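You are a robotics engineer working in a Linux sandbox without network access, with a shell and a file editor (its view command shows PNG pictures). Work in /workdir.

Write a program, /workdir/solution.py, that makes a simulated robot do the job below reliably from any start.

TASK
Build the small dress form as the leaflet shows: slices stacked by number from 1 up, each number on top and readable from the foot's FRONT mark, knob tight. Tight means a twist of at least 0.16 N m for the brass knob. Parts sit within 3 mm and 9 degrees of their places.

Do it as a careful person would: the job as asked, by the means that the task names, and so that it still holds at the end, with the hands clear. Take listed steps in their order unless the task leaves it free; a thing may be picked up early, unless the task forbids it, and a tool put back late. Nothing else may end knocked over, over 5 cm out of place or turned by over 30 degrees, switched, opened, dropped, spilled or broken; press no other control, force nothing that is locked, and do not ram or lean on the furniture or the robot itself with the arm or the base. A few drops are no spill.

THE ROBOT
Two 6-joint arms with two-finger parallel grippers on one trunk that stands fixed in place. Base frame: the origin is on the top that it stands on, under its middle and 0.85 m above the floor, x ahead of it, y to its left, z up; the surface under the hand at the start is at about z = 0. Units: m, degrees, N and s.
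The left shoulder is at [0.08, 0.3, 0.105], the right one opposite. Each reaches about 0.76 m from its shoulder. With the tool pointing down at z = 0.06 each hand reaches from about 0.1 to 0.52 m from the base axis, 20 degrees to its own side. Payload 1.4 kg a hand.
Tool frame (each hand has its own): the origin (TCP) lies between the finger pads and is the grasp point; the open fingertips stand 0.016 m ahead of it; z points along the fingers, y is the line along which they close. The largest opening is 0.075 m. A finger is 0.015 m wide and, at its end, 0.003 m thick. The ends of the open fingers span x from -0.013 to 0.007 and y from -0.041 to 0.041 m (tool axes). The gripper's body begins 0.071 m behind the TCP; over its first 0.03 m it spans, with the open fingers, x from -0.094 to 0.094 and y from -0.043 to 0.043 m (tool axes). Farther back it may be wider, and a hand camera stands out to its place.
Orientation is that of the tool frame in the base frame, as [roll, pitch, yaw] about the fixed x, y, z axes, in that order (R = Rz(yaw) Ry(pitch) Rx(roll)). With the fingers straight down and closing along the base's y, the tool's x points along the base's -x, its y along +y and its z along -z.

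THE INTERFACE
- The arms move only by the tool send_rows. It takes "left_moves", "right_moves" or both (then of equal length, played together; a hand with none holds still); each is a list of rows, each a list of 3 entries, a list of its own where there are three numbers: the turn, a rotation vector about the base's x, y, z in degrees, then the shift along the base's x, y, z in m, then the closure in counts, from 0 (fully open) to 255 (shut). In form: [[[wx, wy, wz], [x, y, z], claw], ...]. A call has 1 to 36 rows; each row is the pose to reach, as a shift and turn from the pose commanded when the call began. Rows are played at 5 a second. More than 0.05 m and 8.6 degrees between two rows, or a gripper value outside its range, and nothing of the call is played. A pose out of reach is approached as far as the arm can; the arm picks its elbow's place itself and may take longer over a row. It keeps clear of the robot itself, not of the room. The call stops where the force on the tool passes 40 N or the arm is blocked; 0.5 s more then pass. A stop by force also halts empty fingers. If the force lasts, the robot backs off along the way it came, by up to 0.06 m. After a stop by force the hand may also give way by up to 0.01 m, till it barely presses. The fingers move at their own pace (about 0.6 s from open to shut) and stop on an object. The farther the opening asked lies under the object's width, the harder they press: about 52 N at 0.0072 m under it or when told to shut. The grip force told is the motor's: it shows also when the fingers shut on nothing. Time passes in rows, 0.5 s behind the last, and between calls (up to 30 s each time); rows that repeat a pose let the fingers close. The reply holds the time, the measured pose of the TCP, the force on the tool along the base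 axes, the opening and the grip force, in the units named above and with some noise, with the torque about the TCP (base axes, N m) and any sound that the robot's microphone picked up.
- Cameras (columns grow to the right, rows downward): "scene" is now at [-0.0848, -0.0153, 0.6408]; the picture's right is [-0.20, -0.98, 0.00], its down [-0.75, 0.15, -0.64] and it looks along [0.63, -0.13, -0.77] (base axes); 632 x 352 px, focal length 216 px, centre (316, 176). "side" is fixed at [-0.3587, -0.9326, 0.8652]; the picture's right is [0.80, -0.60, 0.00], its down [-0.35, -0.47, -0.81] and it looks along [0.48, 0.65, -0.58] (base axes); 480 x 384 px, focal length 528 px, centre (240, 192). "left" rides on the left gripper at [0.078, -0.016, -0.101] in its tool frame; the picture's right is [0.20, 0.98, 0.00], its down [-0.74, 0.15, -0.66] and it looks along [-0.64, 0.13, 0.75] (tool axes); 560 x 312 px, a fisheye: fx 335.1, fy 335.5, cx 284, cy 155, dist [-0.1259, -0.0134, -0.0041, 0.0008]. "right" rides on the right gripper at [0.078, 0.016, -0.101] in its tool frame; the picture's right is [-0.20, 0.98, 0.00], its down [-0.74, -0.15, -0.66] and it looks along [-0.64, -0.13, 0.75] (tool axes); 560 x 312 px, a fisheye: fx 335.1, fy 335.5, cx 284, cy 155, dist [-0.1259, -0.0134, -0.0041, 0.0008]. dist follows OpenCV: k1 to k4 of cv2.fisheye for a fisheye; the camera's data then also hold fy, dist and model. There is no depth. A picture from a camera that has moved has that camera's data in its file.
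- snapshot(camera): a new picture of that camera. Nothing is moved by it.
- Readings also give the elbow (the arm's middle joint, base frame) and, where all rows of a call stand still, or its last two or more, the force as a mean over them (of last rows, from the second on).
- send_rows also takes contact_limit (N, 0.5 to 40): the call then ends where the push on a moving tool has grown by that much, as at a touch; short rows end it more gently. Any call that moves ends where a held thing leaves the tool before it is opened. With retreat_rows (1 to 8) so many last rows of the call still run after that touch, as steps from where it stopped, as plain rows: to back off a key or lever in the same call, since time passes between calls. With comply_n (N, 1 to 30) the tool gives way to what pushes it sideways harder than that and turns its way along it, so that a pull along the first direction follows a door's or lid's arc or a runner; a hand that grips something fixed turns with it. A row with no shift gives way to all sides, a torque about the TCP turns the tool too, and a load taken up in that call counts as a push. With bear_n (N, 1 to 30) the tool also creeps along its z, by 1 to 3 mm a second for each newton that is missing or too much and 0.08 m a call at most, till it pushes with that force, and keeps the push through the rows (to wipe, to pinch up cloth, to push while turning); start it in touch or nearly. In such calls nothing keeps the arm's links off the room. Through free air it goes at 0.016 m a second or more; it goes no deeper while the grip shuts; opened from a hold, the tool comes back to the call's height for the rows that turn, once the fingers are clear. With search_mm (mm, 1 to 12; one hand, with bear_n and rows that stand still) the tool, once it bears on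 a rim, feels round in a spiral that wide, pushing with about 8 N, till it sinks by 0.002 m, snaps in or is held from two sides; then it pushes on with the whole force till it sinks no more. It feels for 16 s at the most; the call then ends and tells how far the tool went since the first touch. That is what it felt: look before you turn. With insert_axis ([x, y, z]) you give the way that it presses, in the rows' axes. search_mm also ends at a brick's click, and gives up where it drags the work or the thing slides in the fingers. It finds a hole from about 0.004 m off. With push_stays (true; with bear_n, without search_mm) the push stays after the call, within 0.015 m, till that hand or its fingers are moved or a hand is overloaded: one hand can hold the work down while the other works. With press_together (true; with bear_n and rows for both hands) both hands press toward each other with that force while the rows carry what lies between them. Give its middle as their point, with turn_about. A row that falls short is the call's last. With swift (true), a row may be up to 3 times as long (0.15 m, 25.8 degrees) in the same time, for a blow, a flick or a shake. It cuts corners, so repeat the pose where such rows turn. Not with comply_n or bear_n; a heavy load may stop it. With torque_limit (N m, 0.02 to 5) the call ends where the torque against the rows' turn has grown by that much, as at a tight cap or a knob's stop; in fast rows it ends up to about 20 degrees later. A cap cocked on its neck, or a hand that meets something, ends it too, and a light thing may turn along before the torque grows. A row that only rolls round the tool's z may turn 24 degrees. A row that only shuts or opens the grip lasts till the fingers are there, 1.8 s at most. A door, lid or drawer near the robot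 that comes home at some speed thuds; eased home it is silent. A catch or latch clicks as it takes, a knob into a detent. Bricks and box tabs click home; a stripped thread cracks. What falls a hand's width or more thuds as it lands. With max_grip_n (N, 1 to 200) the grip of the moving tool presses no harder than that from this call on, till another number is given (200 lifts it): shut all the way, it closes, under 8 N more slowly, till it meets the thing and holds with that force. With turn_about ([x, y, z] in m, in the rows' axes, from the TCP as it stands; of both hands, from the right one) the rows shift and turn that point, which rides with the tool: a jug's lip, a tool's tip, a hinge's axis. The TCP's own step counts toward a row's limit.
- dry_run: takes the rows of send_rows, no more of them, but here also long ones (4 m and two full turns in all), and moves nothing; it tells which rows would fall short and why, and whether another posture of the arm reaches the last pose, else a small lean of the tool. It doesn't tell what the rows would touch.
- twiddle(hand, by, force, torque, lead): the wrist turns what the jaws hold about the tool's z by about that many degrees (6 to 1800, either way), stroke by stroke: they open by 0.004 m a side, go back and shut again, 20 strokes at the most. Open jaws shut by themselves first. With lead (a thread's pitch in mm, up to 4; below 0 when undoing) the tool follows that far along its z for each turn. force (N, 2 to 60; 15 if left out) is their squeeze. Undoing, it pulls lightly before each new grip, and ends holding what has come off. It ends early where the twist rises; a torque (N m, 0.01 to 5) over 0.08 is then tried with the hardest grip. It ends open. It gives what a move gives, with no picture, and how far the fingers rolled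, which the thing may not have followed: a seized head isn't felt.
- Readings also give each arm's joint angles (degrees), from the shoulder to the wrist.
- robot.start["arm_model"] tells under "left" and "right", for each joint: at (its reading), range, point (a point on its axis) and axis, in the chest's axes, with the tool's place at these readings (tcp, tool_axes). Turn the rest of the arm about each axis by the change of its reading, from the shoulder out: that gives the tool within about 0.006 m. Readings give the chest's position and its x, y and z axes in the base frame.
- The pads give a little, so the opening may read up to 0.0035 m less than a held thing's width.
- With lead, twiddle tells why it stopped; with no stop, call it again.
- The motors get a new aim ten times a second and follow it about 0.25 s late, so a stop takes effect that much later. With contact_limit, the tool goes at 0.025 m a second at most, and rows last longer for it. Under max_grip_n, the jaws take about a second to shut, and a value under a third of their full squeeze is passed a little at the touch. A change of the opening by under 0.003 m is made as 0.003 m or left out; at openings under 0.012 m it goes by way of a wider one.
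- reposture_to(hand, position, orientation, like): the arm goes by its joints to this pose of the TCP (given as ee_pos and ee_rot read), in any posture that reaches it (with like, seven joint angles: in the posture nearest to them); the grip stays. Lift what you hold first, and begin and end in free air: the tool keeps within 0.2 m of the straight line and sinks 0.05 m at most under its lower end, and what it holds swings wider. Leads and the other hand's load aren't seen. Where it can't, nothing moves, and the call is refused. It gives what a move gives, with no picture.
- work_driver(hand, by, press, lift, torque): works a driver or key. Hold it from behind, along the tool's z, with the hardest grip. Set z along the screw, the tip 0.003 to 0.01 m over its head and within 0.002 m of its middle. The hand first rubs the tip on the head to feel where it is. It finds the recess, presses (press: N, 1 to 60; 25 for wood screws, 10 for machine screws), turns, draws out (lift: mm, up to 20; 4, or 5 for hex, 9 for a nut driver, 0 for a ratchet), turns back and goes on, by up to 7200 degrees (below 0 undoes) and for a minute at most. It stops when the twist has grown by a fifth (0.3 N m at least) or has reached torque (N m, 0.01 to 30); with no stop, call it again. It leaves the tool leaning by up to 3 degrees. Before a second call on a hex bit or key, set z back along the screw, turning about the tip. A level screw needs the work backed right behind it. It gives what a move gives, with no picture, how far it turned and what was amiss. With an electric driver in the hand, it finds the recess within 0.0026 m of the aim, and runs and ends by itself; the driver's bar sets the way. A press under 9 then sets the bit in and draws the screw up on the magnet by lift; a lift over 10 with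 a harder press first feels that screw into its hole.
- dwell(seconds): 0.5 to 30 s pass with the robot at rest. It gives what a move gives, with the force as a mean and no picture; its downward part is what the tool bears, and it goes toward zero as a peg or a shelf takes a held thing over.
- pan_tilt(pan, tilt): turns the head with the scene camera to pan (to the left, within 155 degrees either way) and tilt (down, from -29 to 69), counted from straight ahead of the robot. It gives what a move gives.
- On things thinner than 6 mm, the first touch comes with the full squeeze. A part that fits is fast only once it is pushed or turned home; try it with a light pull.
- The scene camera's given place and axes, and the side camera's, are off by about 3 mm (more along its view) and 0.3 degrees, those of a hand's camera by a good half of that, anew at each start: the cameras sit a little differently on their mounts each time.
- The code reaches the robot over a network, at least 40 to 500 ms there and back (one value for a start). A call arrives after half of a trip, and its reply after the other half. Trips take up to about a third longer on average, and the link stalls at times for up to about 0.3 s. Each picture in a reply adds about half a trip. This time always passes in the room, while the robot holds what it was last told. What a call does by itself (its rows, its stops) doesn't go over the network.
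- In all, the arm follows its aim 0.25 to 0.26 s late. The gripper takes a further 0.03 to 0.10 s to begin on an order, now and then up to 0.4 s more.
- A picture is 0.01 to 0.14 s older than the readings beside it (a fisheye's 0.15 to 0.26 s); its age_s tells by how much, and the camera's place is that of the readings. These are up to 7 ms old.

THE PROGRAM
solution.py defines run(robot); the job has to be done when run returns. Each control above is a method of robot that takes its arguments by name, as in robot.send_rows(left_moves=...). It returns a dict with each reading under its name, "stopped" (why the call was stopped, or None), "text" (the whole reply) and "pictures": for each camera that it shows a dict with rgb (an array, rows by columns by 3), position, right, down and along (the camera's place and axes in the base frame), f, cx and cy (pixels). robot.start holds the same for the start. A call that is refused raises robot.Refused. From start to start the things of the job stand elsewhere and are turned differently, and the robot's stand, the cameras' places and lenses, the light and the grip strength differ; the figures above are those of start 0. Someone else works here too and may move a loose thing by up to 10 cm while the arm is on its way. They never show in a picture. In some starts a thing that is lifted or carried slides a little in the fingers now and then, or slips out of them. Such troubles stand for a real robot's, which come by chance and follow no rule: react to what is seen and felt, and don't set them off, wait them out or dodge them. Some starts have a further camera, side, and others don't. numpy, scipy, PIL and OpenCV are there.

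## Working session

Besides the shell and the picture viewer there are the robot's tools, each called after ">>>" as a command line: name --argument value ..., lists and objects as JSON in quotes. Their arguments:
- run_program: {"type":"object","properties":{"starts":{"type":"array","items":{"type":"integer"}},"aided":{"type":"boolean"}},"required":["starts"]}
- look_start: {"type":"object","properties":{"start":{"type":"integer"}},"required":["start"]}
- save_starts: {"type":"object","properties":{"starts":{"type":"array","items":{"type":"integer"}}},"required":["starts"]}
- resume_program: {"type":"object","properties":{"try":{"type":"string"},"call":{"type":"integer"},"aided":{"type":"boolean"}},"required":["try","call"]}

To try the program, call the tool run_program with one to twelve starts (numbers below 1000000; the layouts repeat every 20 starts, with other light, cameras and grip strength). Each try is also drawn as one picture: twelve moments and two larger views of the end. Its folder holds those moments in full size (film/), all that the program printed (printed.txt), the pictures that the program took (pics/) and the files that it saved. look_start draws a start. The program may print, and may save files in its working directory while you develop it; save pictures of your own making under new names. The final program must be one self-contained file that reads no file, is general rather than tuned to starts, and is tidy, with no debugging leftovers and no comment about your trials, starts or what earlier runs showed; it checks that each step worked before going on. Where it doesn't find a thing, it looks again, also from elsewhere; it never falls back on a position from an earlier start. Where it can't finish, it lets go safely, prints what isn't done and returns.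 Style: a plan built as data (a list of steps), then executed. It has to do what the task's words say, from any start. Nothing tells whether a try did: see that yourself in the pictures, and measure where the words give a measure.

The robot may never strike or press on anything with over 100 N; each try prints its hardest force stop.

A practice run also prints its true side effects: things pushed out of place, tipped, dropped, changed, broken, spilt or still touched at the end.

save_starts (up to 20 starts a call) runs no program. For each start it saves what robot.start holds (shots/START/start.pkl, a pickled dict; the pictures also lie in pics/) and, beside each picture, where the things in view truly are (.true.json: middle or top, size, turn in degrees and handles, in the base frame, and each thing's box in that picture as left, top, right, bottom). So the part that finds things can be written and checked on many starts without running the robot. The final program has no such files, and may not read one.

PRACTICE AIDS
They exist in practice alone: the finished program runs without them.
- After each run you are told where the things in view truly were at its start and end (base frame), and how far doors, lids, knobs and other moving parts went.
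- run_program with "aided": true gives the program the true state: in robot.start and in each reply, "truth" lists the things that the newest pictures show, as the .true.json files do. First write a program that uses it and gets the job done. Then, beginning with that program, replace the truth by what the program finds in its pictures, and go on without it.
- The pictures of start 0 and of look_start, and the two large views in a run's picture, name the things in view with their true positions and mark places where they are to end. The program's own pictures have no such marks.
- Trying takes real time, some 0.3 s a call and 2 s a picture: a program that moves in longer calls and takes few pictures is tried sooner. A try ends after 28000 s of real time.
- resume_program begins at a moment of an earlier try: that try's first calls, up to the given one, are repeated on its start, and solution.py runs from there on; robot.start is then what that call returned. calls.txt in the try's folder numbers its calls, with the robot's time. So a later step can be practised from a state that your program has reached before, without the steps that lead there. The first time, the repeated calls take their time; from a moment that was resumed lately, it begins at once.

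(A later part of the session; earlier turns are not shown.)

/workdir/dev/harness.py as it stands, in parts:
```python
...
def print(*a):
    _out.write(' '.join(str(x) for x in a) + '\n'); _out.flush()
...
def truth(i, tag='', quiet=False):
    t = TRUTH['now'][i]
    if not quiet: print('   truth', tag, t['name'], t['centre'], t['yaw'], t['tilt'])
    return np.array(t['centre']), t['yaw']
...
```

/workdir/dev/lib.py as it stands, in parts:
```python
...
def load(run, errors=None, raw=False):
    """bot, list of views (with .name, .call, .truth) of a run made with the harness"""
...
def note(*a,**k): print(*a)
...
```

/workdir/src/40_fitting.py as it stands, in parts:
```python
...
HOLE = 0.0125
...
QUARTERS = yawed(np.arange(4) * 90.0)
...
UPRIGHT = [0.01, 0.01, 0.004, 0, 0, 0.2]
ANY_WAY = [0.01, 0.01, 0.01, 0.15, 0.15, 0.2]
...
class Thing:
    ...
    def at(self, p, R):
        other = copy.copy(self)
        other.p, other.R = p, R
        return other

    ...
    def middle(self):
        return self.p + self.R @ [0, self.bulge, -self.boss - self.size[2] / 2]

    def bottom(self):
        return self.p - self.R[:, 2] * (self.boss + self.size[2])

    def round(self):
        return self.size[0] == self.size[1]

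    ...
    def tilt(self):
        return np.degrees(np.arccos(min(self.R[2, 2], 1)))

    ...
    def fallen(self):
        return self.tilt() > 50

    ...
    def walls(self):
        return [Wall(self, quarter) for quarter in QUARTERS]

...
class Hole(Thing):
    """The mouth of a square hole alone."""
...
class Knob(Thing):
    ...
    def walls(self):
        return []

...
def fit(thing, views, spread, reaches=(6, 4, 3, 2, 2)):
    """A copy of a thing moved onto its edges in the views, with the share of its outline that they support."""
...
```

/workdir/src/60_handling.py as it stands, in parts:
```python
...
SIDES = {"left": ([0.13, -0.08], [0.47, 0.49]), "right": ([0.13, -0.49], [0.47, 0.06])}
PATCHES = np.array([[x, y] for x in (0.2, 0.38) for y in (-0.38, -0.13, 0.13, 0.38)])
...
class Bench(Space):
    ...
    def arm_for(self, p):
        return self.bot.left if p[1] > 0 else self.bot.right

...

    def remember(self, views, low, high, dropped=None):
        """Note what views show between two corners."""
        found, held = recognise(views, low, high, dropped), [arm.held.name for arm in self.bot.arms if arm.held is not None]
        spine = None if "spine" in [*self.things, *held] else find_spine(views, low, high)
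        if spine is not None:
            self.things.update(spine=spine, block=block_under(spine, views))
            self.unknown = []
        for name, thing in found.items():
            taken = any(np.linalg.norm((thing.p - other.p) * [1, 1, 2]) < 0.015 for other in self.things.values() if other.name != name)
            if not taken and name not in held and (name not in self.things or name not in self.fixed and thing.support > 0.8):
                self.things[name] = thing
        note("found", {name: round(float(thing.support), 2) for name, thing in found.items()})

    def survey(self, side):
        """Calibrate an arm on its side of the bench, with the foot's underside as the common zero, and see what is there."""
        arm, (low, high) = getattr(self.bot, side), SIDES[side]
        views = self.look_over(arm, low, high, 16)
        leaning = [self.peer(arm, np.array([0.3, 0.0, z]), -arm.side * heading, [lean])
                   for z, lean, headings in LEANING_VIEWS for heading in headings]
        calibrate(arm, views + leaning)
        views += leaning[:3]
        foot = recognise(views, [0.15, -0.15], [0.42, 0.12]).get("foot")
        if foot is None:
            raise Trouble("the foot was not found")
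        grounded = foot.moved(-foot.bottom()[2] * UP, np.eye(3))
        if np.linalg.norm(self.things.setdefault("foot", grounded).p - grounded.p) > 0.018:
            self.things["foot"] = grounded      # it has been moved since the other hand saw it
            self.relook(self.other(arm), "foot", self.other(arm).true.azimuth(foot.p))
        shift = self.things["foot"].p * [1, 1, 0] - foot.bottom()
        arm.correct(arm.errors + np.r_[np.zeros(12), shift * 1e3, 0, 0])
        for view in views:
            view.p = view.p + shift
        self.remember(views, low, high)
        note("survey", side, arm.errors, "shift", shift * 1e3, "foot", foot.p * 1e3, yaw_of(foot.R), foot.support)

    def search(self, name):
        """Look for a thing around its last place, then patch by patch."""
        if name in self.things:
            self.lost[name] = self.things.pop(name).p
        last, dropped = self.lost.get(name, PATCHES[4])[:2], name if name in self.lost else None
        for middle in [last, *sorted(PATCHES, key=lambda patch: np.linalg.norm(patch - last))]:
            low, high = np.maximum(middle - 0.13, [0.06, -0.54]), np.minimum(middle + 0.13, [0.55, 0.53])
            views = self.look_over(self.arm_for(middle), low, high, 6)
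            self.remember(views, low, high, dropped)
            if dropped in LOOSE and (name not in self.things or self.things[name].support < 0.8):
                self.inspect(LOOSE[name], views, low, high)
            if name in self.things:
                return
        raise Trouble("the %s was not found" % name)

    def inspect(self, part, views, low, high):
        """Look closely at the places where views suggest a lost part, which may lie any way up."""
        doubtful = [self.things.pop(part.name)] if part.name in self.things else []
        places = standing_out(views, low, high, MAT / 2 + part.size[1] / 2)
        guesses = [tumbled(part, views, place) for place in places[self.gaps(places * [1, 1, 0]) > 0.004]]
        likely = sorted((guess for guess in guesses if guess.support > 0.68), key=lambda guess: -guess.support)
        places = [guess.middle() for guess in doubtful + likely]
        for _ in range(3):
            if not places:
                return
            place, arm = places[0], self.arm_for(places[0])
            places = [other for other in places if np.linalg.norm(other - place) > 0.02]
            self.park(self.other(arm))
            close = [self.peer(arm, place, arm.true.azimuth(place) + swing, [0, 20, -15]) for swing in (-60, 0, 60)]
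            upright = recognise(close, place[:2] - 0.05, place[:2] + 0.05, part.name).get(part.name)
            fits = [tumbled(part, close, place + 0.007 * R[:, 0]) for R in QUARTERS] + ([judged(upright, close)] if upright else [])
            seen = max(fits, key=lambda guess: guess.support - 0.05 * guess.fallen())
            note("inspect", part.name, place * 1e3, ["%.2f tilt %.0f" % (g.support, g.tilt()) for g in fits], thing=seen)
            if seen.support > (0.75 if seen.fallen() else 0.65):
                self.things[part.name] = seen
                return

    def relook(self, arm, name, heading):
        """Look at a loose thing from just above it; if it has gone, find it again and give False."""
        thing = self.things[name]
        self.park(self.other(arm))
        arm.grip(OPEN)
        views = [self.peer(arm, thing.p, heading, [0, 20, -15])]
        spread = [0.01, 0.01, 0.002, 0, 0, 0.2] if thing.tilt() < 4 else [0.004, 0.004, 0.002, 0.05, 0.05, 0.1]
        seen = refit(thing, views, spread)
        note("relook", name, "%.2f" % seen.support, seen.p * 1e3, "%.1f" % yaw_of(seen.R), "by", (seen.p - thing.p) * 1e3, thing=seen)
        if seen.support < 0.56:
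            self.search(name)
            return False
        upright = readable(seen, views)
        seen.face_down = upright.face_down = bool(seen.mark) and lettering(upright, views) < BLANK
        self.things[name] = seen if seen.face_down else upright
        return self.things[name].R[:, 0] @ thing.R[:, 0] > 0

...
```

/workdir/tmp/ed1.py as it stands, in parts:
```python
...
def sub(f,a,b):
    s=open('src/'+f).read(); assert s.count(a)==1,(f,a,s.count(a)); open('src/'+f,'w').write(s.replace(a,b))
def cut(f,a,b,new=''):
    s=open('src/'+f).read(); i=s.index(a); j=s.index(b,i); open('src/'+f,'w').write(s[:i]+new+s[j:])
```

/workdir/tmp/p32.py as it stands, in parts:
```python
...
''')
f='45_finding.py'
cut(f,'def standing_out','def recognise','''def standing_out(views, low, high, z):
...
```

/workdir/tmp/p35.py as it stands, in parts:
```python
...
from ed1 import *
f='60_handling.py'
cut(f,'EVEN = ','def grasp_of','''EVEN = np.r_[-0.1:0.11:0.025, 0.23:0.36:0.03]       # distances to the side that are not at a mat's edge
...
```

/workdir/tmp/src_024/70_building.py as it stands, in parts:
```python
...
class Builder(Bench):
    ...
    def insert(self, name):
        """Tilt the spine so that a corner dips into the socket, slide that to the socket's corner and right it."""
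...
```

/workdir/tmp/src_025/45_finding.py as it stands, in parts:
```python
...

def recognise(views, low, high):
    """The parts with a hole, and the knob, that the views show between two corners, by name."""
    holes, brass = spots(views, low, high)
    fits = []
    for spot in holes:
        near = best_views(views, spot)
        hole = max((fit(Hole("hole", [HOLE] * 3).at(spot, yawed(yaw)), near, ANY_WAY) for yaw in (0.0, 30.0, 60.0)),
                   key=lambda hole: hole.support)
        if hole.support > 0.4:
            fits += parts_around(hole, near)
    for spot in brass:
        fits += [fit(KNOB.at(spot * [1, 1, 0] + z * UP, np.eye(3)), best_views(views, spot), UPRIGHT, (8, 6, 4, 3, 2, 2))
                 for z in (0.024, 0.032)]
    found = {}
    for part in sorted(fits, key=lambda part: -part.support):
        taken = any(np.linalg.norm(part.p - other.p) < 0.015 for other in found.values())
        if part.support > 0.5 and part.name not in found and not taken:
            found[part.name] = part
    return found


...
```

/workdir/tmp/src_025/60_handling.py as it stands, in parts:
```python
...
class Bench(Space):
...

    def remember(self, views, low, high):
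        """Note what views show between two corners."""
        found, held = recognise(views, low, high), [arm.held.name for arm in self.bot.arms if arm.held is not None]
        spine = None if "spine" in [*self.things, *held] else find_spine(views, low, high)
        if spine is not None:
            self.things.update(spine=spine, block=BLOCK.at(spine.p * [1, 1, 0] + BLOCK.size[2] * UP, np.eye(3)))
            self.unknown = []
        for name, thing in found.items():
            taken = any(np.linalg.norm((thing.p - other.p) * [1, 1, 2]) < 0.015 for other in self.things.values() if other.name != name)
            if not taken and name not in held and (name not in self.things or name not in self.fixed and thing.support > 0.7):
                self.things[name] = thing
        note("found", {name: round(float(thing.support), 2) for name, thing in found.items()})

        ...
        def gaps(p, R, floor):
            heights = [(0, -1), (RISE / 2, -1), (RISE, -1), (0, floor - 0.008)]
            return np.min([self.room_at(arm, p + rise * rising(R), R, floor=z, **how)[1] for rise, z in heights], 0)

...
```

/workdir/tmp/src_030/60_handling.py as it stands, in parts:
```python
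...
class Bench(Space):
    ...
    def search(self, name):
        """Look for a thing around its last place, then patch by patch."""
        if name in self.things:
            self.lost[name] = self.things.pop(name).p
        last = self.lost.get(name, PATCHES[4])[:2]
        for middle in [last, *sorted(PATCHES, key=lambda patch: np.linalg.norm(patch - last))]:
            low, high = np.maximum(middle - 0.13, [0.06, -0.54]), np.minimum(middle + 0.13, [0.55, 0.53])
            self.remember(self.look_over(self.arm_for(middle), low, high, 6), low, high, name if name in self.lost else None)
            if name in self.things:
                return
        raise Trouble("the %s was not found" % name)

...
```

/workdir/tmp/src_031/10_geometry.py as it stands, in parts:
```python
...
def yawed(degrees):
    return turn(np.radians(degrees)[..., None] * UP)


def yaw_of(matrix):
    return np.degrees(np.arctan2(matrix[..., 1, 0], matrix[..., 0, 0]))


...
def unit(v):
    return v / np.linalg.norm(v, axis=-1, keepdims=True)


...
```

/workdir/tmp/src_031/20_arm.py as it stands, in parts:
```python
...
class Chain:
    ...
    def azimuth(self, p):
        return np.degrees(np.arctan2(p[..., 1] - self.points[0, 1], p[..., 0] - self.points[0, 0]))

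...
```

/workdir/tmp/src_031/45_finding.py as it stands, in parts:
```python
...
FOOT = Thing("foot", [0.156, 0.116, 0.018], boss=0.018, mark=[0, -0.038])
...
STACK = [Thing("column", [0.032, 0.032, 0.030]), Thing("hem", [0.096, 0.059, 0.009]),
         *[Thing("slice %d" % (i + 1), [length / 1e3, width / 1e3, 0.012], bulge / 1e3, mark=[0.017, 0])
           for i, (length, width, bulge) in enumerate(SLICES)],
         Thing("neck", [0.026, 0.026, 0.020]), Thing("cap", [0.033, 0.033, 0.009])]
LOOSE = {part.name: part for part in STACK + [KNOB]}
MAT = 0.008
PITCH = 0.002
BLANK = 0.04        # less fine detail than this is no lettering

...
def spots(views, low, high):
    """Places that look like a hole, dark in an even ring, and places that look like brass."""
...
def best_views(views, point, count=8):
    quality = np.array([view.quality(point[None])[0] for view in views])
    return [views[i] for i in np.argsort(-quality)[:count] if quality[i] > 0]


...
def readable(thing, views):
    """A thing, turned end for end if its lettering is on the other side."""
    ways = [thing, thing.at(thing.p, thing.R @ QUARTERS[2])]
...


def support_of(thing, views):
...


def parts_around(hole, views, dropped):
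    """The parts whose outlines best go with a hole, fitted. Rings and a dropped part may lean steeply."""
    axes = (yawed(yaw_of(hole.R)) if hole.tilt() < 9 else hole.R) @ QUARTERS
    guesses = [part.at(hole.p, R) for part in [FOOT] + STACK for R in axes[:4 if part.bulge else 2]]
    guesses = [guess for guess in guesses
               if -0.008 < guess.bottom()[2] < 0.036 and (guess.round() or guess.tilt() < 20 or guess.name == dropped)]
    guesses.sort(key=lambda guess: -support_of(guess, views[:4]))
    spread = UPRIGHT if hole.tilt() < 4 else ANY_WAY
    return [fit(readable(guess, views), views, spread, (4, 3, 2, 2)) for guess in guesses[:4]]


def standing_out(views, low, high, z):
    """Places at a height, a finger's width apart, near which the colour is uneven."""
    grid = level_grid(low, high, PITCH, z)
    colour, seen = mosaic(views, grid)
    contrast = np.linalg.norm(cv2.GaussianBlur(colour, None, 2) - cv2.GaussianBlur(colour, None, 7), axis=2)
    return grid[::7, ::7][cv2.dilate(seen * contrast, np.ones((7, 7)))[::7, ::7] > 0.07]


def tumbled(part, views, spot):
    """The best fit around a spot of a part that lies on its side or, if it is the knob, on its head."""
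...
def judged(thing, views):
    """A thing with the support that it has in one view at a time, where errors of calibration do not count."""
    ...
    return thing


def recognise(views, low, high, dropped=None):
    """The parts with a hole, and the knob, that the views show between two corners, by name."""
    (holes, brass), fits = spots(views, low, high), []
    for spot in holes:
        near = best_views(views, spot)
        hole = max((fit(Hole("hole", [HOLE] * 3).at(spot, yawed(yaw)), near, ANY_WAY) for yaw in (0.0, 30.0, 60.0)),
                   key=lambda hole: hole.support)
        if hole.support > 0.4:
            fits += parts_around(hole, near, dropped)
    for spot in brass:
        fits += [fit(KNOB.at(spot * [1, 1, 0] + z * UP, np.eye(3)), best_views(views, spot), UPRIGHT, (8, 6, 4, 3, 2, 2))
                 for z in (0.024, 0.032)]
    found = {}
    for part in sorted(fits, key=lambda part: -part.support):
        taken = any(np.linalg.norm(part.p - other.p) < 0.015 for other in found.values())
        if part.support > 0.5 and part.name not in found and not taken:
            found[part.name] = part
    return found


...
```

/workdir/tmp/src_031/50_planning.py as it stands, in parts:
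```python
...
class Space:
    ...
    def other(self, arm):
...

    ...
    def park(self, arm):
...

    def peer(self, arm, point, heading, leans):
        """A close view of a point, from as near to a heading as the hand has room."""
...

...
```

```bash
cd /workdir; cat > dev/c3.py <<'E'
# lost flat parts in close views
from lib import *
import time
CASES=[(401,506,'slice 10',[408.88,1.73,6]),(405,353,'slice 13',[210.9,35.1,9]),(414,557,'slice 5',[200,77.7,6.5]),(414,624,'slice 5',[200,77,4.4]),(417,418,'slice 11',[216,61.9,7.5]),(417,882,'slice 2',[215.25,38.44,17]),(401,720,'slice 4',[145.73,58.71,19.94]),(405,611,'slice 4',[299.44,131.61,22.03])]
for s,c,name,pl in CASES:
    b,V=load('runs/031_start%d'%s); close=[v for v in V if v.call<=c][-3:]; pl=np.array(pl)/1e3
    holes,_=spots(close,pl[:2]-.05,pl[:2]+.05)
    print(s,c,name)
    for spot in holes[:3]:
        near=best_views(close,spot)
        hole = max((fit(Hole("hole", [HOLE] * 3).at(spot, yawed(yaw)), near, ANY_WAY) for yaw in (0.0, 30.0, 60.0)), key=lambda hole: hole.support)
        print('   spot',spot*1e3,'hole %.2f'%hole.support,hole.p*1e3,'tilt %.0f yaw %.0f'%(hole.tilt(),yaw_of(hole.R)),len(near))
        if hole.support>.3:
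            print('      ',[(t.name,'%.2f'%t.support,'%.0f'%t.tilt()) for t in parts_around(hole,near,name)])
            part=LOOSE[name]
            fs=[fit(part.at(hole.p,R@Q),near,ANY_WAY,(9,6,4,3,2,2)) for R in (hole.R,yawed(yaw_of(hole.R))) for Q in QUARTERS]
            print('      own',['%.2f/%.2f t%.0f'%(t.support,judged(t,near).support,t.tilt()) for t in fs])
E
python dev/c3.py
```

```text
401 506 slice 10
   spot [412.88  -0.27  10.  ] hole 0.79 [411.87   1.59  12.64] tilt 1 yaw 12 3
       [('slice 10', '0.51', '0'), ('slice 3', '0.37', '0'), ('slice 9', '0.52', '0'), ('slice 2', '0.36', '0')]
      own ['0.31/0.38 t1', '0.52/0.76 t2', '0.35/0.39 t2', '0.56/0.88 t2', '0.33/0.41 t3', '0.52/0.76 t2', '0.33/0.40 t5', '0.56/0.87 t2']
   spot [412.88  19.73  46.  ] hole 0.48 [412.95  20.38  46.68] tilt 17 yaw 10 3
       [('slice 4', '0.33', '16'), ('slice 11', '0.42', '18'), ('slice 2', '0.32', '18'), ('slice 3', '0.30', '16')]
      own ['0.26/0.25 t16', '0.30/0.35 t16', '0.24/0.25 t19', '0.32/0.32 t21', '0.28/0.27 t7', '0.26/0.26 t12', '0.24/0.28 t3', '0.28/0.30 t4']
   spot [456.88 -30.27  55.  ] hole 0.75 [451.43 -28.98  58.81] tilt 13 yaw 16 1
       [('column', '0.38', '17'), ('column', '0.38', '17'), ('foot', '0.39', '13'), ('foot', '0.39', '13')]
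      own ['0.34/0.16 t11', '0.46/0.24 t6', '0.39/0.20 t11', '0.46/0.25 t4', '0.41/0.23 t11', '0.43/0.22 t7', '0.41/0.24 t10', '0.41/0.21 t5']
405 353 slice 13
   spot [204.9  31.1  37. ] hole 0.40 [205.69  31.2   35.2 ] tilt 23 yaw -10 3
       [('slice 13', '0.26', '23'), ('slice 13', '0.26', '23'), ('cap', '0.17', '23'), ('cap', '0.17', '23')]
      own ['0.16/0.18 t22', '0.27/0.30 t20', '0.18/0.19 t22', '0.25/0.27 t19', '0.13/0.18 t2', '0.25/0.29 t3', '0.15/0.17 t10', '0.21/0.27 t4']
   spot [204.9  83.1  55. ] hole 0.58 [203.89  82.91  54.37] tilt 14 yaw 7 2
       [('foot', '0.29', '15'), ('foot', '0.19', '14'), ('neck', '0.15', '16'), ('neck', '0.15', '16')]
      own ['0.25/0.26 t22', '0.20/0.21 t19', '0.25/0.29 t18', '0.21/0.20 t17', '0.22/0.23 t12', '0.16/0.16 t5', '0.23/0.22 t13', '0.15/0.15 t4']
   spot [252.9 -14.9  28. ] hole 0.25 [253.67 -13.5   27.67] tilt 8 yaw -2 1
414 557 slice 5
   spot [198.   77.7  10. ] hole 0.79 [200.01  77.55  13.2 ] tilt 2 yaw 72 3
       [('slice 5', '0.69', '0'), ('slice 7', '0.44', '0'), ('slice 7', '0.44', '0'), ('slice 8', '0.47', '0')]
      own ['0.71/0.93 t1', '0.34/0.38 t6', '0.71/0.93 t1', '0.34/0.38 t6', '0.71/0.94 t1', '0.33/0.38 t6', '0.71/0.94 t1', '0.33/0.38 t6']
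   spot [218.  125.7  55. ] hole 0.81 [206.28  92.72  27.08] tilt 11 yaw -13 1
       [('slice 6', '0.89', '2'), ('slice 8', '0.41', '9'), ('slice 13', '0.43', '17'), ('slice 13', '0.43', '17')]
      own ['0.24/0.12 t12', '0.91/0.45 t1', '0.24/0.12 t12', '0.91/0.45 t1', '0.20/0.11 t4', '0.91/0.46 t1', '0.20/0.11 t4', '0.91/0.46 t1']
   spot [190.   59.7  28. ] hole 0.42 [189.47  60.91  28.13] tilt 18 yaw 40 3
       [('slice 2', '0.29', '17'), ('slice 10', '0.21', '17'), ('slice 13', '0.23', '23'), ('cap', '0.21', '21')]
      own ['0.19/0.20 t23', '0.20/0.21 t15', '0.19/0.20 t23', '0.20/0.21 t15', '0.24/0.25 t5', '0.20/0.27 t10', '0.24/0.25 t5', '0.20/0.27 t10']
414 624 slice 5
   spot [200.  79.  10.] hole 0.96 [199.89  77.5   13.3 ] tilt 1 yaw 72 3
       [('slice 5', '0.75', '0'), ('slice 7', '0.43', '0'), ('slice 7', '0.43', '0'), ('slice 8', '0.42', '0')]
      own ['0.76/0.95 t1', '0.32/0.36 t2', '0.76/0.95 t1', '0.32/0.36 t2', '0.76/0.95 t1', '0.33/0.35 t2', '0.76/0.95 t1', '0.33/0.35 t2']
   spot [218. 125.  55.] hole 0.94 [203.03  84.45  19.67] tilt 3 yaw 70 1
       [('slice 6', '0.72', '0'), ('slice 7', '0.56', '0'), ('slice 12', '0.52', '0'), ('slice 4', '0.41', '0')]
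      own ['0.94/0.46 t1', '0.30/0.14 t11', '0.94/0.46 t1', '0.30/0.14 t11', '0.93/0.47 t1', '0.30/0.16 t12', '0.93/0.47 t1', '0.30/0.16 t12']
   spot [200.  27.  46.] hole 0.42 [201.35  20.81  44.3 ] tilt 12 yaw 72 2
       [('slice 12', '0.22', '16'), ('slice 12', '0.22', '16'), ('slice 10', '0.12', '17'), ('slice 9', '0.18', '14')]
      own ['0.18/0.16 t16', '0.21/0.21 t17', '0.18/0.16 t16', '0.21/0.21 t17', '0.17/0.17 t6', '0.22/0.23 t8', '0.17/0.17 t6', '0.22/0.23 t8']
417 418 slice 11
   spot [214.   61.9  10. ] hole 0.83 [215.27  61.99  12.52] tilt 17 yaw 20 3
       [('slice 4', '0.35', '16'), ('slice 4', '0.35', '16'), ('slice 8', '0.33', '15'), ('slice 11', '0.38', '13')]
      own ['0.20/0.23 t16', '0.73/0.91 t0', '0.20/0.23 t16', '0.73/0.91 t0', '0.21/0.24 t8', '0.72/0.92 t0', '0.21/0.24 t8', '0.72/0.92 t0']
   spot [234.  109.9  55. ] hole 0.69 [229.23  95.02  43.02] tilt 16 yaw 19 1
       [('slice 13', '0.37', '13'), ('slice 6', '0.23', '15'), ('slice 5', '0.28', '17'), ('slice 13', '0.37', '13')]
      own ['0.34/0.18 t16', '0.28/0.14 t1', '0.34/0.18 t16', '0.28/0.14 t1', '0.28/0.12 t13', '0.26/0.12 t10', '0.28/0.12 t13', '0.26/0.12 t10']
417 882 slice 2
   spot [217.25  38.44  19.  ] hole 0.81 [215.02  40.15  23.1 ] tilt 16 yaw 8 3
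       [('slice 2', '0.30', '8'), ('slice 1', '0.37', '14'), ('hem', '0.41', '13'), ('slice 9', '0.32', '19')]
      own ['0.24/0.27 t18', '0.85/0.92 t17', '0.24/0.29 t20', '0.73/0.82 t17', '0.19/0.21 t3', '0.85/0.92 t17', '0.16/0.20 t5', '0.73/0.81 t17']
   spot [165.25  -9.56  55.  ] hole 0.38 [164.77 -12.    54.12] tilt 9 yaw 8 2
       [('foot', '0.22', '2'), ('foot', '0.10', '1'), ('neck', '0.07', '4'), ('neck', '0.07', '4')]
      own ['0.16/0.19 t12', '0.15/0.15 t11', '0.15/0.17 t17', '0.13/0.15 t12', '0.17/0.18 t5', '0.11/0.12 t9', '0.21/0.20 t8', '0.14/0.14 t7']
   spot [191.25  72.44  55.  ] hole 0.51 [191.2   72.98  55.41] tilt 17 yaw 72 3
       [('foot', '0.22', '18'), ('foot', '0.20', '18'), ('column', '0.13', '18'), ('column', '0.13', '18')]
      own ['0.12/0.12 t17', '0.15/0.17 t17', '0.15/0.15 t19', '0.11/0.14 t16', '0.12/0.13 t5', '0.15/0.18 t4', '0.09/0.10 t4', '0.12/0.13 t3']
401 720 slice 4
   spot [145.73  60.71  28.  ] hole 0.77 [146.89  61.63  26.44] tilt 29 yaw -11 3
       [('slice 4', '0.73', '34'), ('slice 4', '0.73', '34'), ('slice 4', '0.32', '30'), ('slice 4', '0.32', '30')]
      own ['0.73/0.93 t34', '0.39/0.50 t36', '0.65/0.78 t28', '0.36/0.44 t35', '0.72/0.93 t34', '0.27/0.31 t3', '0.61/0.71 t20', '0.32/0.36 t3']
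   spot [137.73  76.71  55.  ] hole 0.35 [139.76  73.59  50.56] tilt 18 yaw 69 3
       [('foot', '0.29', '18'), ('column', '0.23', '19'), ('column', '0.23', '19'), ('foot', '0.27', '18')]
      own ['0.25/0.25 t22', '0.33/0.38 t16', '0.24/0.25 t19', '0.27/0.30 t21', '0.23/0.25 t10', '0.33/0.36 t12', '0.24/0.27 t8', '0.33/0.38 t6']
   spot [167.73  60.71  28.  ] hole 0.56 [170.2   58.82  23.42] tilt 28 yaw 49 3
       [('slice 4', '0.25', '29'), ('slice 4', '0.29', '26'), ('slice 4', '0.25', '29'), ('cap', '0.28', '27')]
      own ['0.26/0.28 t32', '0.26/0.29 t36', '0.25/0.30 t29', '0.26/0.29 t36', '0.26/0.27 t14', '0.31/0.32 t9', '0.24/0.28 t11', '0.24/0.25 t13']
405 611 slice 4
   spot [297.44 129.61  28.  ] hole 0.83 [299.71 128.62  24.16] tilt 27 yaw -14 3
       [('slice 4', '0.78', '29'), ('slice 4', '0.78', '29'), ('slice 4', '0.30', '27'), ('slice 4', '0.30', '27')]
      own ['0.69/0.83 t29', '0.31/0.35 t27', '0.78/0.92 t29', '0.32/0.33 t28', '0.44/0.46 t11', '0.20/0.26 t12', '0.39/0.41 t14', '0.25/0.26 t8']
   spot [285.44 119.61  55.  ] hole 0.23 [285.79 119.25  55.08] tilt 23 yaw 64 3
   spot [303.44 179.61  10.  ] hole 0.41 [305.46 183.36   8.44] tilt 16 yaw -14 3
       [('slice 7', '0.27', '15'), ('slice 7', '0.27', '15'), ('slice 6', '0.30', '14'), ('slice 13', '0.29', '21')]
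      own ['0.28/0.35 t26', '0.32/0.42 t24', '0.30/0.35 t22', '0.31/0.44 t8', '0.31/0.34 t18', '0.45/0.56 t9', '0.33/0.34 t22', '0.50/0.58 t19']
```

```bash
cd /workdir; cat > dev/c4.py <<'E'
from lib import *
s,c=int(sys.argv[1]),int(sys.argv[2])
b,V=load('runs/031_start%d'%s); vs=[v for v in V if v.call<=c][-6:]
print([(v.name,v.call) for v in vs])
for mid in PATCHES:
    low, high = np.maximum(mid - 0.13, [0.06, -0.54]), np.minimum(mid + 0.13, [0.55, 0.53])
    f=recognise(vs,low,high,'slice 5')
    print(mid,{k:('%.2f'%t.support,(t.p*1e3).round(),len(best_views(vs,t.p))) for k,t in f.items()})
for t in vs[-1].truth[4:]: print(t['name'],t['centre'],end='; ')
E
python dev/c4.py 414 570; sed -n 173,190p runs/031_start414/out.txt | cut -c1-200; grep -n "def quality" -A12 src/*.py
```

```text
[('left', 560), ('left', 562), ('left', 564), ('left', 566), ('left', 568), ('left', 570)]
[ 0.2  -0.38] {'hem': ('0.98', array([ 303., -372.,    9.]), 1), 'slice 13': ('0.90', array([ 286., -331.,   23.]), 1), 'slice 6': ('0.87', array([ 271., -291.,   40.]), 1), 'slice 7': ('0.85', array([ 295., -349.,   18.]), 1), 'slice 8': ('0.78', array([ 266., -274.,   46.]), 1), 'slice 11': ('0.78', array([ 277., -307.,   36.]), 1), 'cap': ('0.65', array([ 289., -289.,   19.]), 2), 'column': ('0.51', array([  76., -315.,   62.]), 1)}
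[ 0.2  -0.13] {'slice 10': ('0.76', array([ 218., -225.,   21.]), 3)}
[0.2  0.13] {'slice 6': ('1.00', array([224., 277.,  17.]), 2), 'slice 5': ('0.99', array([220., 294.,  -4.]), 2), 'slice 4': ('0.79', array([222., 187.,  18.]), 3), 'slice 8': ('0.73', array([308., 185.,  19.]), 4), 'slice 13': ('0.64', array([230., 250.,  51.]), 2), 'knob': ('0.58', array([150.,  30.,  23.]), 5)}
[0.2  0.38] {'slice 7': ('0.97', array([311., 389.,  19.]), 1), 'slice 8': ('0.96', array([330., 404.,   3.]), 1), 'slice 6': ('0.92', array([224., 276.,  19.]), 2), 'knob': ('0.77', array([269., 514.,  32.]), 0), 'slice 13': ('0.65', array([239., 482.,  35.]), 1), 'slice 3': ('0.65', array([250., 501.,  23.]), 1), 'slice 1': ('0.52', array([216., 385.,  17.]), 3), 'slice 11': ('0.51', array([316., 344.,  46.]), 1)}
[ 0.38 -0.38] {'hem': ('0.98', array([ 303., -372.,    9.]), 1), 'cap': ('0.96', array([ 371., -302.,   11.]), 1), 'slice 13': ('0.90', array([ 286., -331.,   23.]), 1), 'slice 6': ('0.87', array([ 271., -291.,   40.]), 1), 'slice 7': ('0.85', array([ 295., -349.,   18.]), 1), 'slice 8': ('0.78', array([ 266., -274.,   46.]), 1), 'slice 11': ('0.78', array([ 277., -307.,   36.]), 1), 'slice 12': ('0.58', array([ 339., -271.,   13.]), 3), 'neck': ('0.57', array([ 353., -281.,   25.]), 1)}
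[ 0.38 -0.13] {'cap': ('0.79', array([ 349., -266.,   27.]), 1), 'slice 9': ('0.72', array([ 512., -268.,   11.]), 1), 'neck': ('0.54', array([ 338., -249.,   36.]), 1)}
[0.38 0.13] {'slice 10': ('0.77', array([392., 188.,  18.]), 3), 'slice 8': ('0.73', array([308., 185.,  19.]), 4), 'slice 6': ('0.51', array([506., 197.,  23.]), 2)}
[0.38 0.38] {'slice 3': ('0.98', array([401., 389.,  18.]), 1), 'slice 2': ('0.98', array([415., 398.,   9.]), 1), 'slice 7': ('0.97', array([312., 389.,  18.]), 1), 'slice 8': ('0.97', array([331., 406.,   1.]), 1), 'slice 4': ('0.97', array([384., 377.,  29.]), 1), 'slice 5': ('0.84', array([369., 367.,  38.]), 1), 'knob': ('0.77', array([269., 514.,  32.]), 0), 'cap': ('0.68', array([251., 474.,  40.]), 1), 'neck': ('0.54', array([323., 342.,  66.]), 1), 'slice 6': ('0.53', array([280., 363.,  45.]), 2)}
plywood slice [0.305, 0.289, 0.014]; plywood slice [0.222, -0.415, 0.014]; plywood slice [0.395, 0.388, 0.014]; plywood slice [0.222, 0.187, 0.014]; plywood slice [0.201, 0.076, 0.006]; plywood slice [0.222, 0.276, 0.014]; plywood slice [0.305, 0.389, 0.014]; plywood slice [0.305, 0.185, 0.014]; plywood slice [0.222, -0.225, 0.014]; plywood slice [0.388, 0.189, 0.014]; plywood slice [0.305, -0.234, 0.014]; plywood slice [0.213, 0.381, 0.014]; DROP #528 slice 5 move 2 row 6 [217.1   67.2  279.13] lean 57
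stack slice 5: the right arm was stopped
TROUBLE #529 ('stack', 'slice 5')
== checkpoint 530
STEP ('recover',) 1574.0 #530 cpu 96
STEP ('stack', 'slice 5') 1584.8 #533 cpu 96
#535 seated? slice 5 0.43 [-7.02  6.27  2.05]
#550 found {'slice 5': 0.71, 'knob': 0.69, 'column': 0.55}
#557 inspect slice 5 [200.01  77.73   6.5 ] ['0.30 tilt 93', '0.30 tilt 96', '0.31 tilt 92', '0.16 tilt 91']
#570 found {'slice 6': 1.0, 'slice 5': 0.99, 'slice 4': 0.79, 'slice 8': 0.73, 'slice 13': 0.64, 'knob': 0.58}
#574 relook knob 0.85 [151.12  29.45  23.33] 6.8 by [2.01 4.04 0.04]
#574 carry slice 5 left merit 2.7 heading -90 lean 1 roll 1 to yaw -89
#577 relook slice 5 0.17 [220.31 293.84  -6.33] -90.4 by [ 0.03  0.29 -2.04]
#590 found {'slice 7': 0.97, 'slice 12': 0.94, 'slice 4': 0.93, 'slice 8': 0.91, 'slice 6': 0.75, 'slice 1': 0.71}
#603 found {'slice 6': 0.97, 'slice 7': 0.81, 'slice 12': 0.72, 'slice 1': 0.66, 'slice 13': 0.57, 'knob': 0.54}
#617 found {'slice 8': 0.96, 'slice 4': 0.95, 'slice 6': 0.94, 'knob': 0.82, 'slice 5': 0.79, 'slice 7': 0.58}
#624 inspect slice 5 [200.28  77.03   4.43] ['0.27 tilt 93', '0.25 tilt 93', '0.32 tilt 91', '0.25 tilt 88']
#637 found {'slice 1': 0.76, 'slice 3': 0.75, 'slice 7': 0.72, 'knob': 0.52}
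src/10_geometry.py:100:    def quality(self, points):
src/10_geometry.py-101-        """From 0 to 1, how steeply and closely points are seen."""
src/10_geometry.py-102-        way = self.p - points
src/10_geometry.py-103-        return self.sees(points) * unit(way)[..., 2] ** 3 * np.minimum(1, 0.2 / np.linalg.norm(way, axis=-1))
src/10_geometry.py-104-
src/10_geometry.py-105-    def bend(self, angle):
src/10_geometry.py-106-        if self.dist is None:
src/10_geometry.py-107-            return np.tan(np.minimum(angle, 1.5))
src/10_geometry.py-108-        return angle * np.polyval(np.r_[self.dist[::-1], 1.0], angle * angle)
src/10_geometry.py-109-
src/10_geometry.py-110-    def project(self, points):
src/10_geometry.py-111-        local = (points - self.p) @ self.R
src/10_geometry.py-112-        side = np.maximum(np.hypot(local[..., 0], local[..., 1]), 1e-12)
```

```bash
cd /workdir; python - <<'E'
import sys; sys.path.insert(0,'dev')
from ed1 import *
cut('45_finding.py','def parts_around(hole','def standing_out','''def holes_at(views, places):
    """The square holes at places that are seen from well apart, each with the views that show it best."""
    holes = []
    for place in places:
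        near = best_views(views, place)
        rays = unit(place - np.reshape([view.p for view in near], (-1, 3)))
        if np.min(rays @ rays.T, initial=1) < np.cos(np.radians(PARALLAX)):
            fits = [fit(Hole("hole", [HOLE] * 3).at(place, yawed(yaw)), near, ANY_WAY) for yaw in (0.0, 30.0, 60.0)]
            holes.append((max(fits, key=lambda hole: hole.support), near))
    return [(hole, near) for hole, near in holes if hole.support > 0.4]


def on_bench(thing):
    return -0.008 < thing.bottom()[2] < 0.036


def parts_around(hole, views):
    """The parts whose outlines best go with a hole, fitted. Rings may lean steeply."""
    axes = (yawed(yaw_of(hole.R)) if hole.tilt() < 9 else hole.R) @ QUARTERS
    guesses = [part.at(hole.p, R) for part in [FOOT] + STACK for R in axes[:4 if part.bulge else 2]]
    guesses = [guess for guess in guesses if on_bench(guess) and (guess.round() or guess.tilt() < 20)]
    guesses.sort(key=lambda guess: -support_of(guess, views[:4]))
    spread = UPRIGHT if hole.tilt() < 4 else ANY_WAY
    return [fit(readable(guess, views), views, spread, (4, 3, 2, 2)) for guess in guesses[:4]]


def holed(part, hole, views):
    """The best fit around a hole of a part that lies on either face, at any slant."""
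    fits = [fit(part.at(hole.p, R), views[:3], ANY_WAY, (9, 6, 4, 3, 2, 2)) for R in hole.R @ QUARTERS]
    return max((judged(guess, views[:3]) for guess in fits), key=lambda guess: guess.support)


''')
sub('45_finding.py','''def recognise(views, low, high, dropped=None):''','def recognise(views, low, high):')
cut('45_finding.py','    (holes, brass), fits = spots','    for spot in brass:','''    dark, brass = spots(views, low, high)
    fits = [part for hole, near in holes_at(views, dark) for part in parts_around(hole, near)]
''')
sub('45_finding.py','if part.support > 0.5 and part.name not in found and not taken:','if part.support > 0.5 and on_bench(part) and part.name not in found and not taken:')
sub('45_finding.py','BLANK = 0.04 ','PARALLAX = 20.0     # degrees between two views, under which a large part far away looks like a small one nearby\nBLANK = 0.04 ')
sub('60_handling.py','def remember(self, views, low, high, dropped=None):','def remember(self, views, low, high):')
sub('60_handling.py','recognise(views, low, high, dropped), [arm','recognise(views, low, high), [arm')
sub('60_handling.py','''            taken = any(np.linalg.norm((thing.p - other.p) * [1, 1, 2]) < 0.015 for other in self.things.values() if other.name != name)
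            if not taken and name''','''            if not self.taken(thing) and name''')
sub('60_handling.py','''    def remember(''','''    def taken(self, thing):
        """Whether something else is known to be where a thing seems to be."""
        return any(np.linalg.norm((thing.p - other.p) * [1, 1, 2]) < 0.015 for other in self.things.values() if other.name != thing.name)

    def remember(''')
sub('60_handling.py','''        last, dropped = self.lost.get(name, PATCHES[4])[:2], name if name in self.lost else None
''','''        last = self.lost.get(name, PATCHES[4])[:2]
''')
sub('60_handling.py','''            self.remember(views, low, high, dropped)
            if dropped in LOOSE and (''','''            self.remember(views, low, high)
            if name in LOOSE and (''')
cut('60_handling.py','    def inspect(','    def relook(','''    def suggested(self, part, views, low, high, places):
        """Fits of a lost part around the free holes between two corners, and lying on its side at places."""
        holes = holes_at(views, spots(views, low, high)[0]) if part.walls() else []
        fits = [holed(part, hole, near) for hole, near in holes if not self.taken(hole)]
        fits += [tumbled(part, views, place) for place in places]
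        return sorted(fits, key=lambda guess: 0.05 * guess.fallen() - guess.support)

    def inspect(self, part, views, low, high):
        """Look closely at the places where views suggest a lost part, which may lie any way up."""
        doubtful = [self.things.pop(part.name)] if part.name in self.things else []
        places = standing_out(views, low, high, MAT / 2 + part.size[1] / 2)
        guesses = self.suggested(part, views, low, high, places[self.gaps(places * [1, 1, 0]) > 0.004])
        places = [guess.middle() for guess in doubtful + [guess for guess in guesses if guess.support > 0.68]]
        for _ in range(3):
            if not places:
                return
            place, arm = places[0], self.arm_for(places[0])
            places = [other for other in places if np.linalg.norm(other - place) > 0.02]
            self.park(self.other(arm))
            close = [self.peer(arm, place, arm.true.azimuth(place) + swing, [0, 20, -15]) for swing in (-60, 0, 60)]
            low, high = place[:2] - 0.05, place[:2] + 0.05
            fits = self.suggested(part, close, low, high, place + 0.007 * QUARTERS[:, 0])[:1]
            fits += [judged(seen, close) for name, seen in recognise(close, low, high).items() if name == part.name]
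            seen = max(fits, key=lambda guess: guess.support - 0.05 * guess.fallen())
            note("inspect", part.name, place * 1e3, ["%.2f tilt %.0f" % (g.support, g.tilt()) for g in fits], thing=seen)
            if seen.support > (0.75 if seen.fallen() else 0.7):
                self.things[part.name] = seen
                return

''')
E
cat > dev/c5.py <<'E'
# surveys again: everything still found?
from lib import *
import re
for run in sys.argv[1:]:
    b,V=load(run); txt=open(run+'/out.txt').read()
    cs=[(int(m[1]),eval(m[2])) for m in re.finditer(r'#(\d+) found (\{.*\})',txt)]
    sv=[m for m in re.finditer(r'#(\d+) survey (\w+) \[(.*?)\] shift',txt,re.S)]
    got={}
    for m in sv[:2]:
        c,side=int(m[1]),m[2]; e=np.array(m[3].split(),float)
        b,V=load(run,{'left':e,'right':e}); vs=[v for v in V if v.call<=c and v.name==side]
        vs=vs[-28:-9] if len(vs)>=28 else vs
        f=recognise(vs,*SIDES[side]); old=dict(cs)[c]
        print(run[5:],side,len(vs),'lost',{k:s for k,s in old.items() if k not in f},'new',{k:round(t.support,2) for k,t in f.items() if k not in old})
E
(python dev/c5.py runs/029_start* > tmp/c2a.txt &  python dev/c5.py runs/031_start* > tmp/c2b.txt; wait); cat tmp/c2a.txt tmp/c2b.txt | cut -c1-150
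```

```text
029_start200 right 19 lost {'slice 4': 0.5} new {}
029_start200 left 19 lost {} new {'knob': np.float64(0.5)}
029_start202 right 19 lost {'cap': 0.65} new {}
029_start202 left 19 lost {} new {}
029_start203 right 19 lost {} new {}
029_start203 left 19 lost {} new {}
029_start204 right 19 lost {} new {}
029_start204 left 19 lost {} new {}
029_start205 right 19 lost {} new {}
029_start205 left 19 lost {'knob': 0.68} new {}
029_start207 right 19 lost {'foot': 0.57} new {}
029_start207 left 19 lost {'column': 0.65} new {'neck': np.float64(0.54)}
029_start209 right 19 lost {} new {}
029_start209 left 19 lost {} new {}
029_start211 right 19 lost {} new {}
029_start211 left 19 lost {} new {'column': np.float64(0.51)}
029_start212 right 19 lost {} new {}
029_start212 left 19 lost {} new {}
029_start216 right 19 lost {'slice 4': 0.57} new {'slice 3': np.float64(0.52)}
029_start216 left 19 lost {} new {'cap': np.float64(0.56)}
029_start218 right 19 lost {} new {}
029_start218 left 19 lost {'neck': 0.51} new {}
029_start219 right 19 lost {} new {}
029_start219 left 19 lost {'slice 11': 0.68, 'slice 9': 0.58} new {}
031_start401 right 19 lost {} new {}
031_start401 left 19 lost {'slice 2': 0.52} new {}
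031_start402 right 19 lost {} new {}
031_start402 left 19 lost {} new {}
031_start405 right 19 lost {} new {}
031_start405 left 19 lost {} new {}
031_start406 right 19 lost {} new {}
031_start406 left 19 lost {} new {}
031_start408 right 19 lost {} new {}
031_start408 left 19 lost {'neck': 0.62} new {}
031_start409 right 19 lost {} new {}
031_start409 left 19 lost {'cap': 0.53} new {'knob': np.float64(0.54)}
031_start410 right 19 lost {} new {}
031_start410 left 19 lost {} new {}
031_start412 right 19 lost {} new {}
031_start412 left 19 lost {} new {}
031_start414 right 19 lost {} new {}
031_start414 left 19 lost {'neck': 0.52} new {}
031_start415 right 19 lost {} new {}
031_start415 left 19 lost {'hem': 0.54, 'cap': 0.54} new {'column': np.float64(0.58)}
031_start417 right 19 lost {'slice 2': 0.96} new {}
031_start417 left 19 lost {} new {}
031_start419 right 19 lost {} new {}
031_start419 left 19 lost {'slice 2': 0.51} new {}
```

```bash
cd /workdir; cat > dev/c6.py <<'E'
from lib import *
import re
def par(vs,p):
    near=best_views(vs,p); rays=unit(p-np.reshape([v.p for v in near],(-1,3))); return len(near),round(float(np.degrees(np.arccos(np.min(rays@rays.T,initial=1)))))
b,V=load('runs/031_start414'); vs=[v for v in V if v.call<=570][-6:]
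print(par(vs,np.array([.22,.294,0.01])),par(vs,np.array([.224,.277,.017])))
low=[]
for run in sorted(glob.glob('runs/031_start*')):
    b,V=load(run); txt=open(run+'/out.txt').read()
    sv=[m for m in re.finditer(r'#(\d+) survey (\w+) \[(.*?)\] shift',txt,re.S)]
    for m in sv[:2]:
        c,side=int(m[1]),m[2]; e=np.array(m[3].split(),float)
        b,V=load(run,{'left':e,'right':e}); vs=[v for v in V if v.call<=c and v.name==side][-28:-9]
        ps=[(par(vs,np.array(t['centre']))[::-1],t['centre']) for t in vs[0].truth[2:] if (t['centre'][1]>0)==(side=='left')]
        print(run[5:],side,sorted(ps)[:2])
E
python dev/c6.py
```

```text
(2, 41) (2, 43)
031_start401 right [((37, 6), [0.222, -0.414, 0.014]), ((52, 8), [0.222, -0.317, 0.014])]
031_start401 left [((59, 8), [0.388, 0.38, 0.014]), ((62, 8), [0.205, 0.268, 0.014])]
031_start402 right [((45, 8), [0.403, -0.197, 0.023]), ((55, 8), [0.305, -0.234, 0.014])]
031_start402 left [((50, 8), [0.406, 0.382, 0.014]), ((54, 6), [0.305, 0.389, 0.014])]
031_start405 right [((59, 8), [0.305, -0.234, 0.014]), ((62, 7), [0.222, -0.414, 0.014])]
031_start405 left [((55, 8), [0.305, 0.185, 0.014]), ((58, 8), [0.388, 0.38, 0.014])]
031_start406 right [((45, 5), [0.222, -0.225, 0.014]), ((60, 6), [0.222, -0.414, 0.014])]
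031_start406 left [((55, 6), [0.305, 0.389, 0.014]), ((56, 5), [0.222, 0.374, 0.014])]
031_start408 right [((60, 8), [0.222, -0.414, 0.014]), ((63, 8), [0.222, -0.317, 0.014])]
031_start408 left [((55, 7), [0.222, 0.374, 0.014]), ((57, 8), [0.305, 0.389, 0.014])]
031_start409 right [((42, 8), [0.372, -0.204, 0.023]), ((71, 8), [0.311, -0.343, 0.013])]
031_start409 left [((52, 7), [0.305, 0.389, 0.014]), ((58, 7), [0.222, 0.374, 0.014])]
031_start410 right [((45, 5), [0.222, -0.414, 0.014]), ((53, 8), [0.305, -0.347, 0.013])]
031_start410 left [((61, 6), [0.305, 0.389, 0.014]), ((62, 5), [0.222, 0.374, 0.014])]
031_start412 right [((48, 8), [0.222, -0.414, 0.014]), ((52, 8), [0.374, -0.193, 0.023])]
031_start412 left [((55, 8), [0.388, 0.38, 0.014]), ((56, 8), [0.388, 0.189, 0.014])]
031_start414 right [((60, 7), [0.222, -0.414, 0.014]), ((68, 7), [0.412, -0.19, 0.023])]
031_start414 left [((52, 5), [0.213, 0.381, 0.014]), ((57, 8), [0.305, 0.289, 0.014])]
031_start415 right [((60, 8), [0.305, -0.234, 0.014]), ((60, 8), [0.404, -0.211, 0.023])]
031_start415 left [((64, 8), [0.222, 0.276, 0.014]), ((64, 8), [0.305, 0.389, 0.014])]
031_start417 right [((50, 8), [0.305, -0.347, 0.013]), ((52, 8), [0.415, -0.195, 0.023])]
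031_start417 left [((55, 8), [0.388, 0.38, 0.014]), ((56, 7), [0.305, 0.389, 0.014])]
031_start419 right [((43, 8), [0.305, -0.347, 0.013]), ((44, 8), [0.222, -0.414, 0.014])]
031_start419 left [((56, 5), [0.222, 0.374, 0.014]), ((67, 8), [0.222, 0.276, 0.014])]
```

```bash
cd /workdir; grep -n "def holes_at\|def suggested\|def refit\|def taken" src/*.py; cat > dev/c7.py <<'E'
from lib import *
import re
run='runs/031_start417'; txt=open(run+'/out.txt').read()
m=[m for m in re.finditer(r'#(\d+) survey (\w+) \[(.*?)\] shift',txt,re.S)][0]
c,side=int(m[1]),m[2]; e=np.array(m[3].split(),float)
b,V=load(run,{'left':e,'right':e}); vs=[v for v in V if v.call<=c and v.name==side][-28:-9]
print(vs[0].truth[5])
for hole,near in holes_at(vs,spots(vs,*SIDES[side])[0]):
    if np.linalg.norm(hole.p[:2]-vs[0].truth[5]['centre'][:2])<.04: print(hole.p*1e3,hole.support,hole.tilt(),len(near),[(t.name,round(t.support,2),(t.p*1e3).round()) for t in parts_around(hole,near)])
print([(p*1e3,len(best_views(vs,p))) for p in spots(vs,*SIDES[side])[0] if np.linalg.norm(p[:2]-vs[0].truth[5]['centre'][:2])<.04])
print({k:(round(t.support,2),(t.p*1e3).round()) for k,t in recognise(vs,*SIDES[side]).items()})
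E
python dev/c7.py; head -8 runs/031_start417/out.txt | cut -c1-250
```

```text
src/40_fitting.py:262:def refit(thing, views, spread):
src/45_finding.py:88:def holes_at(views, places):
src/60_handling.py:50:    def taken(self, thing):
src/60_handling.py:103:    def suggested(self, part, views, low, high, places):
{'name': 'plywood slice', 'centre': [0.222, -0.414, 0.014], 'size': [0.087, 0.056, 0.012], 'yaw': -90.0, 'tilt': 0, 'foot_top_z': [0.008, 0.02]}
[ 207.8  -413.06   41.7 ] 0.59375 16.10347000588825 4 [('cap', np.float64(0.37), array([ 208., -413.,   40.])), ('cap', np.float64(0.37), array([ 208., -413.,   40.])), ('slice 13', np.float64(0.4), array([ 208., -413.,   40.])), ('slice 13', np.float64(0.4), array([ 208., -413.,   40.]))]
[ 211.49 -433.89   35.61] 0.5277777777777778 15.97644494377341 5 [('cap', np.float64(0.42), array([ 212., -433.,   34.])), ('cap', np.float64(0.42), array([ 212., -433.,   34.])), ('neck', np.float64(0.36), array([ 213., -434.,   32.])), ('neck', np.float64(0.36), array([ 213., -434.,   32.]))]
[(array([ 204., -412.,   46.]), 4), (array([ 208., -436.,   37.]), 5)]
{'hem': (np.float64(0.87), array([ 304., -346.,   19.])), 'neck': (np.float64(0.83), array([ 312., -447.,   31.])), 'column': (np.float64(0.8), array([ 416., -195.,   39.])), 'cap': (np.float64(0.8), array([ 381., -277.,   19.])), 'slice 11': (np.float64(0.76), array([ 304., -233.,   22.])), 'knob': (np.float64(0.74), array([ 389., -357.,   33.])), 'slice 9': (np.float64(0.73), array([ 226., -223.,   23.])), 'slice 5': (np.float64(0.73), array([ 220., -315.,   23.])), 'foot': (np.float64(0.66), array([281., -31.,  36.]))}
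STEP ('survey', 'right') 0.0 #0 cpu 0
#58 block 0.62 -0.847678057999435 -0.9111871758942527
#58 found {'hem': 0.99, 'slice 5': 0.98, 'cap': 0.98, 'slice 11': 0.98, 'slice 2': 0.96, 'neck': 0.92, 'slice 9': 0.92, 'column': 0.91, 'knob': 0.85, 'foot': 0.81}
#58 survey right [  0.01   0.54  -0.44  -6.83   2.22   0.5    0.65  -1.99  -1.25   0.    -0.16   0.08 -28.65   5.75   2.87   0.1   -1.1 ] shift [0.   0.   0.48] foot [281.55 -31.35  35.52] -85.52402891571009 0.8052805280528053
== checkpoint 58
STEP ('survey', 'left') 96.2 #58 cpu 11
#116 found {'slice 12': 0.96, 'slice 6': 0.96, 'slice 13': 0.95, 'slice 8': 0.95, 'slice 7': 0.94, 'slice 1': 0.93, 'slice 10': 0.93, 'slice 4': 0.93, 'slice 3': 0.91, 'foot': 0.68}
#116 survey left [ 0.    0.7   0.05 -2.18 -0.07 -1.4   1.1   0.89 -0.79  0.04 -0.18 -0.03 -3.99  0.26  1.54  0.1  -1.1 ] shift [ 3.15  0.96 -0.59] foot [278.4  -32.31  36.59] -85.46098646714775 0.6867749419953596
```

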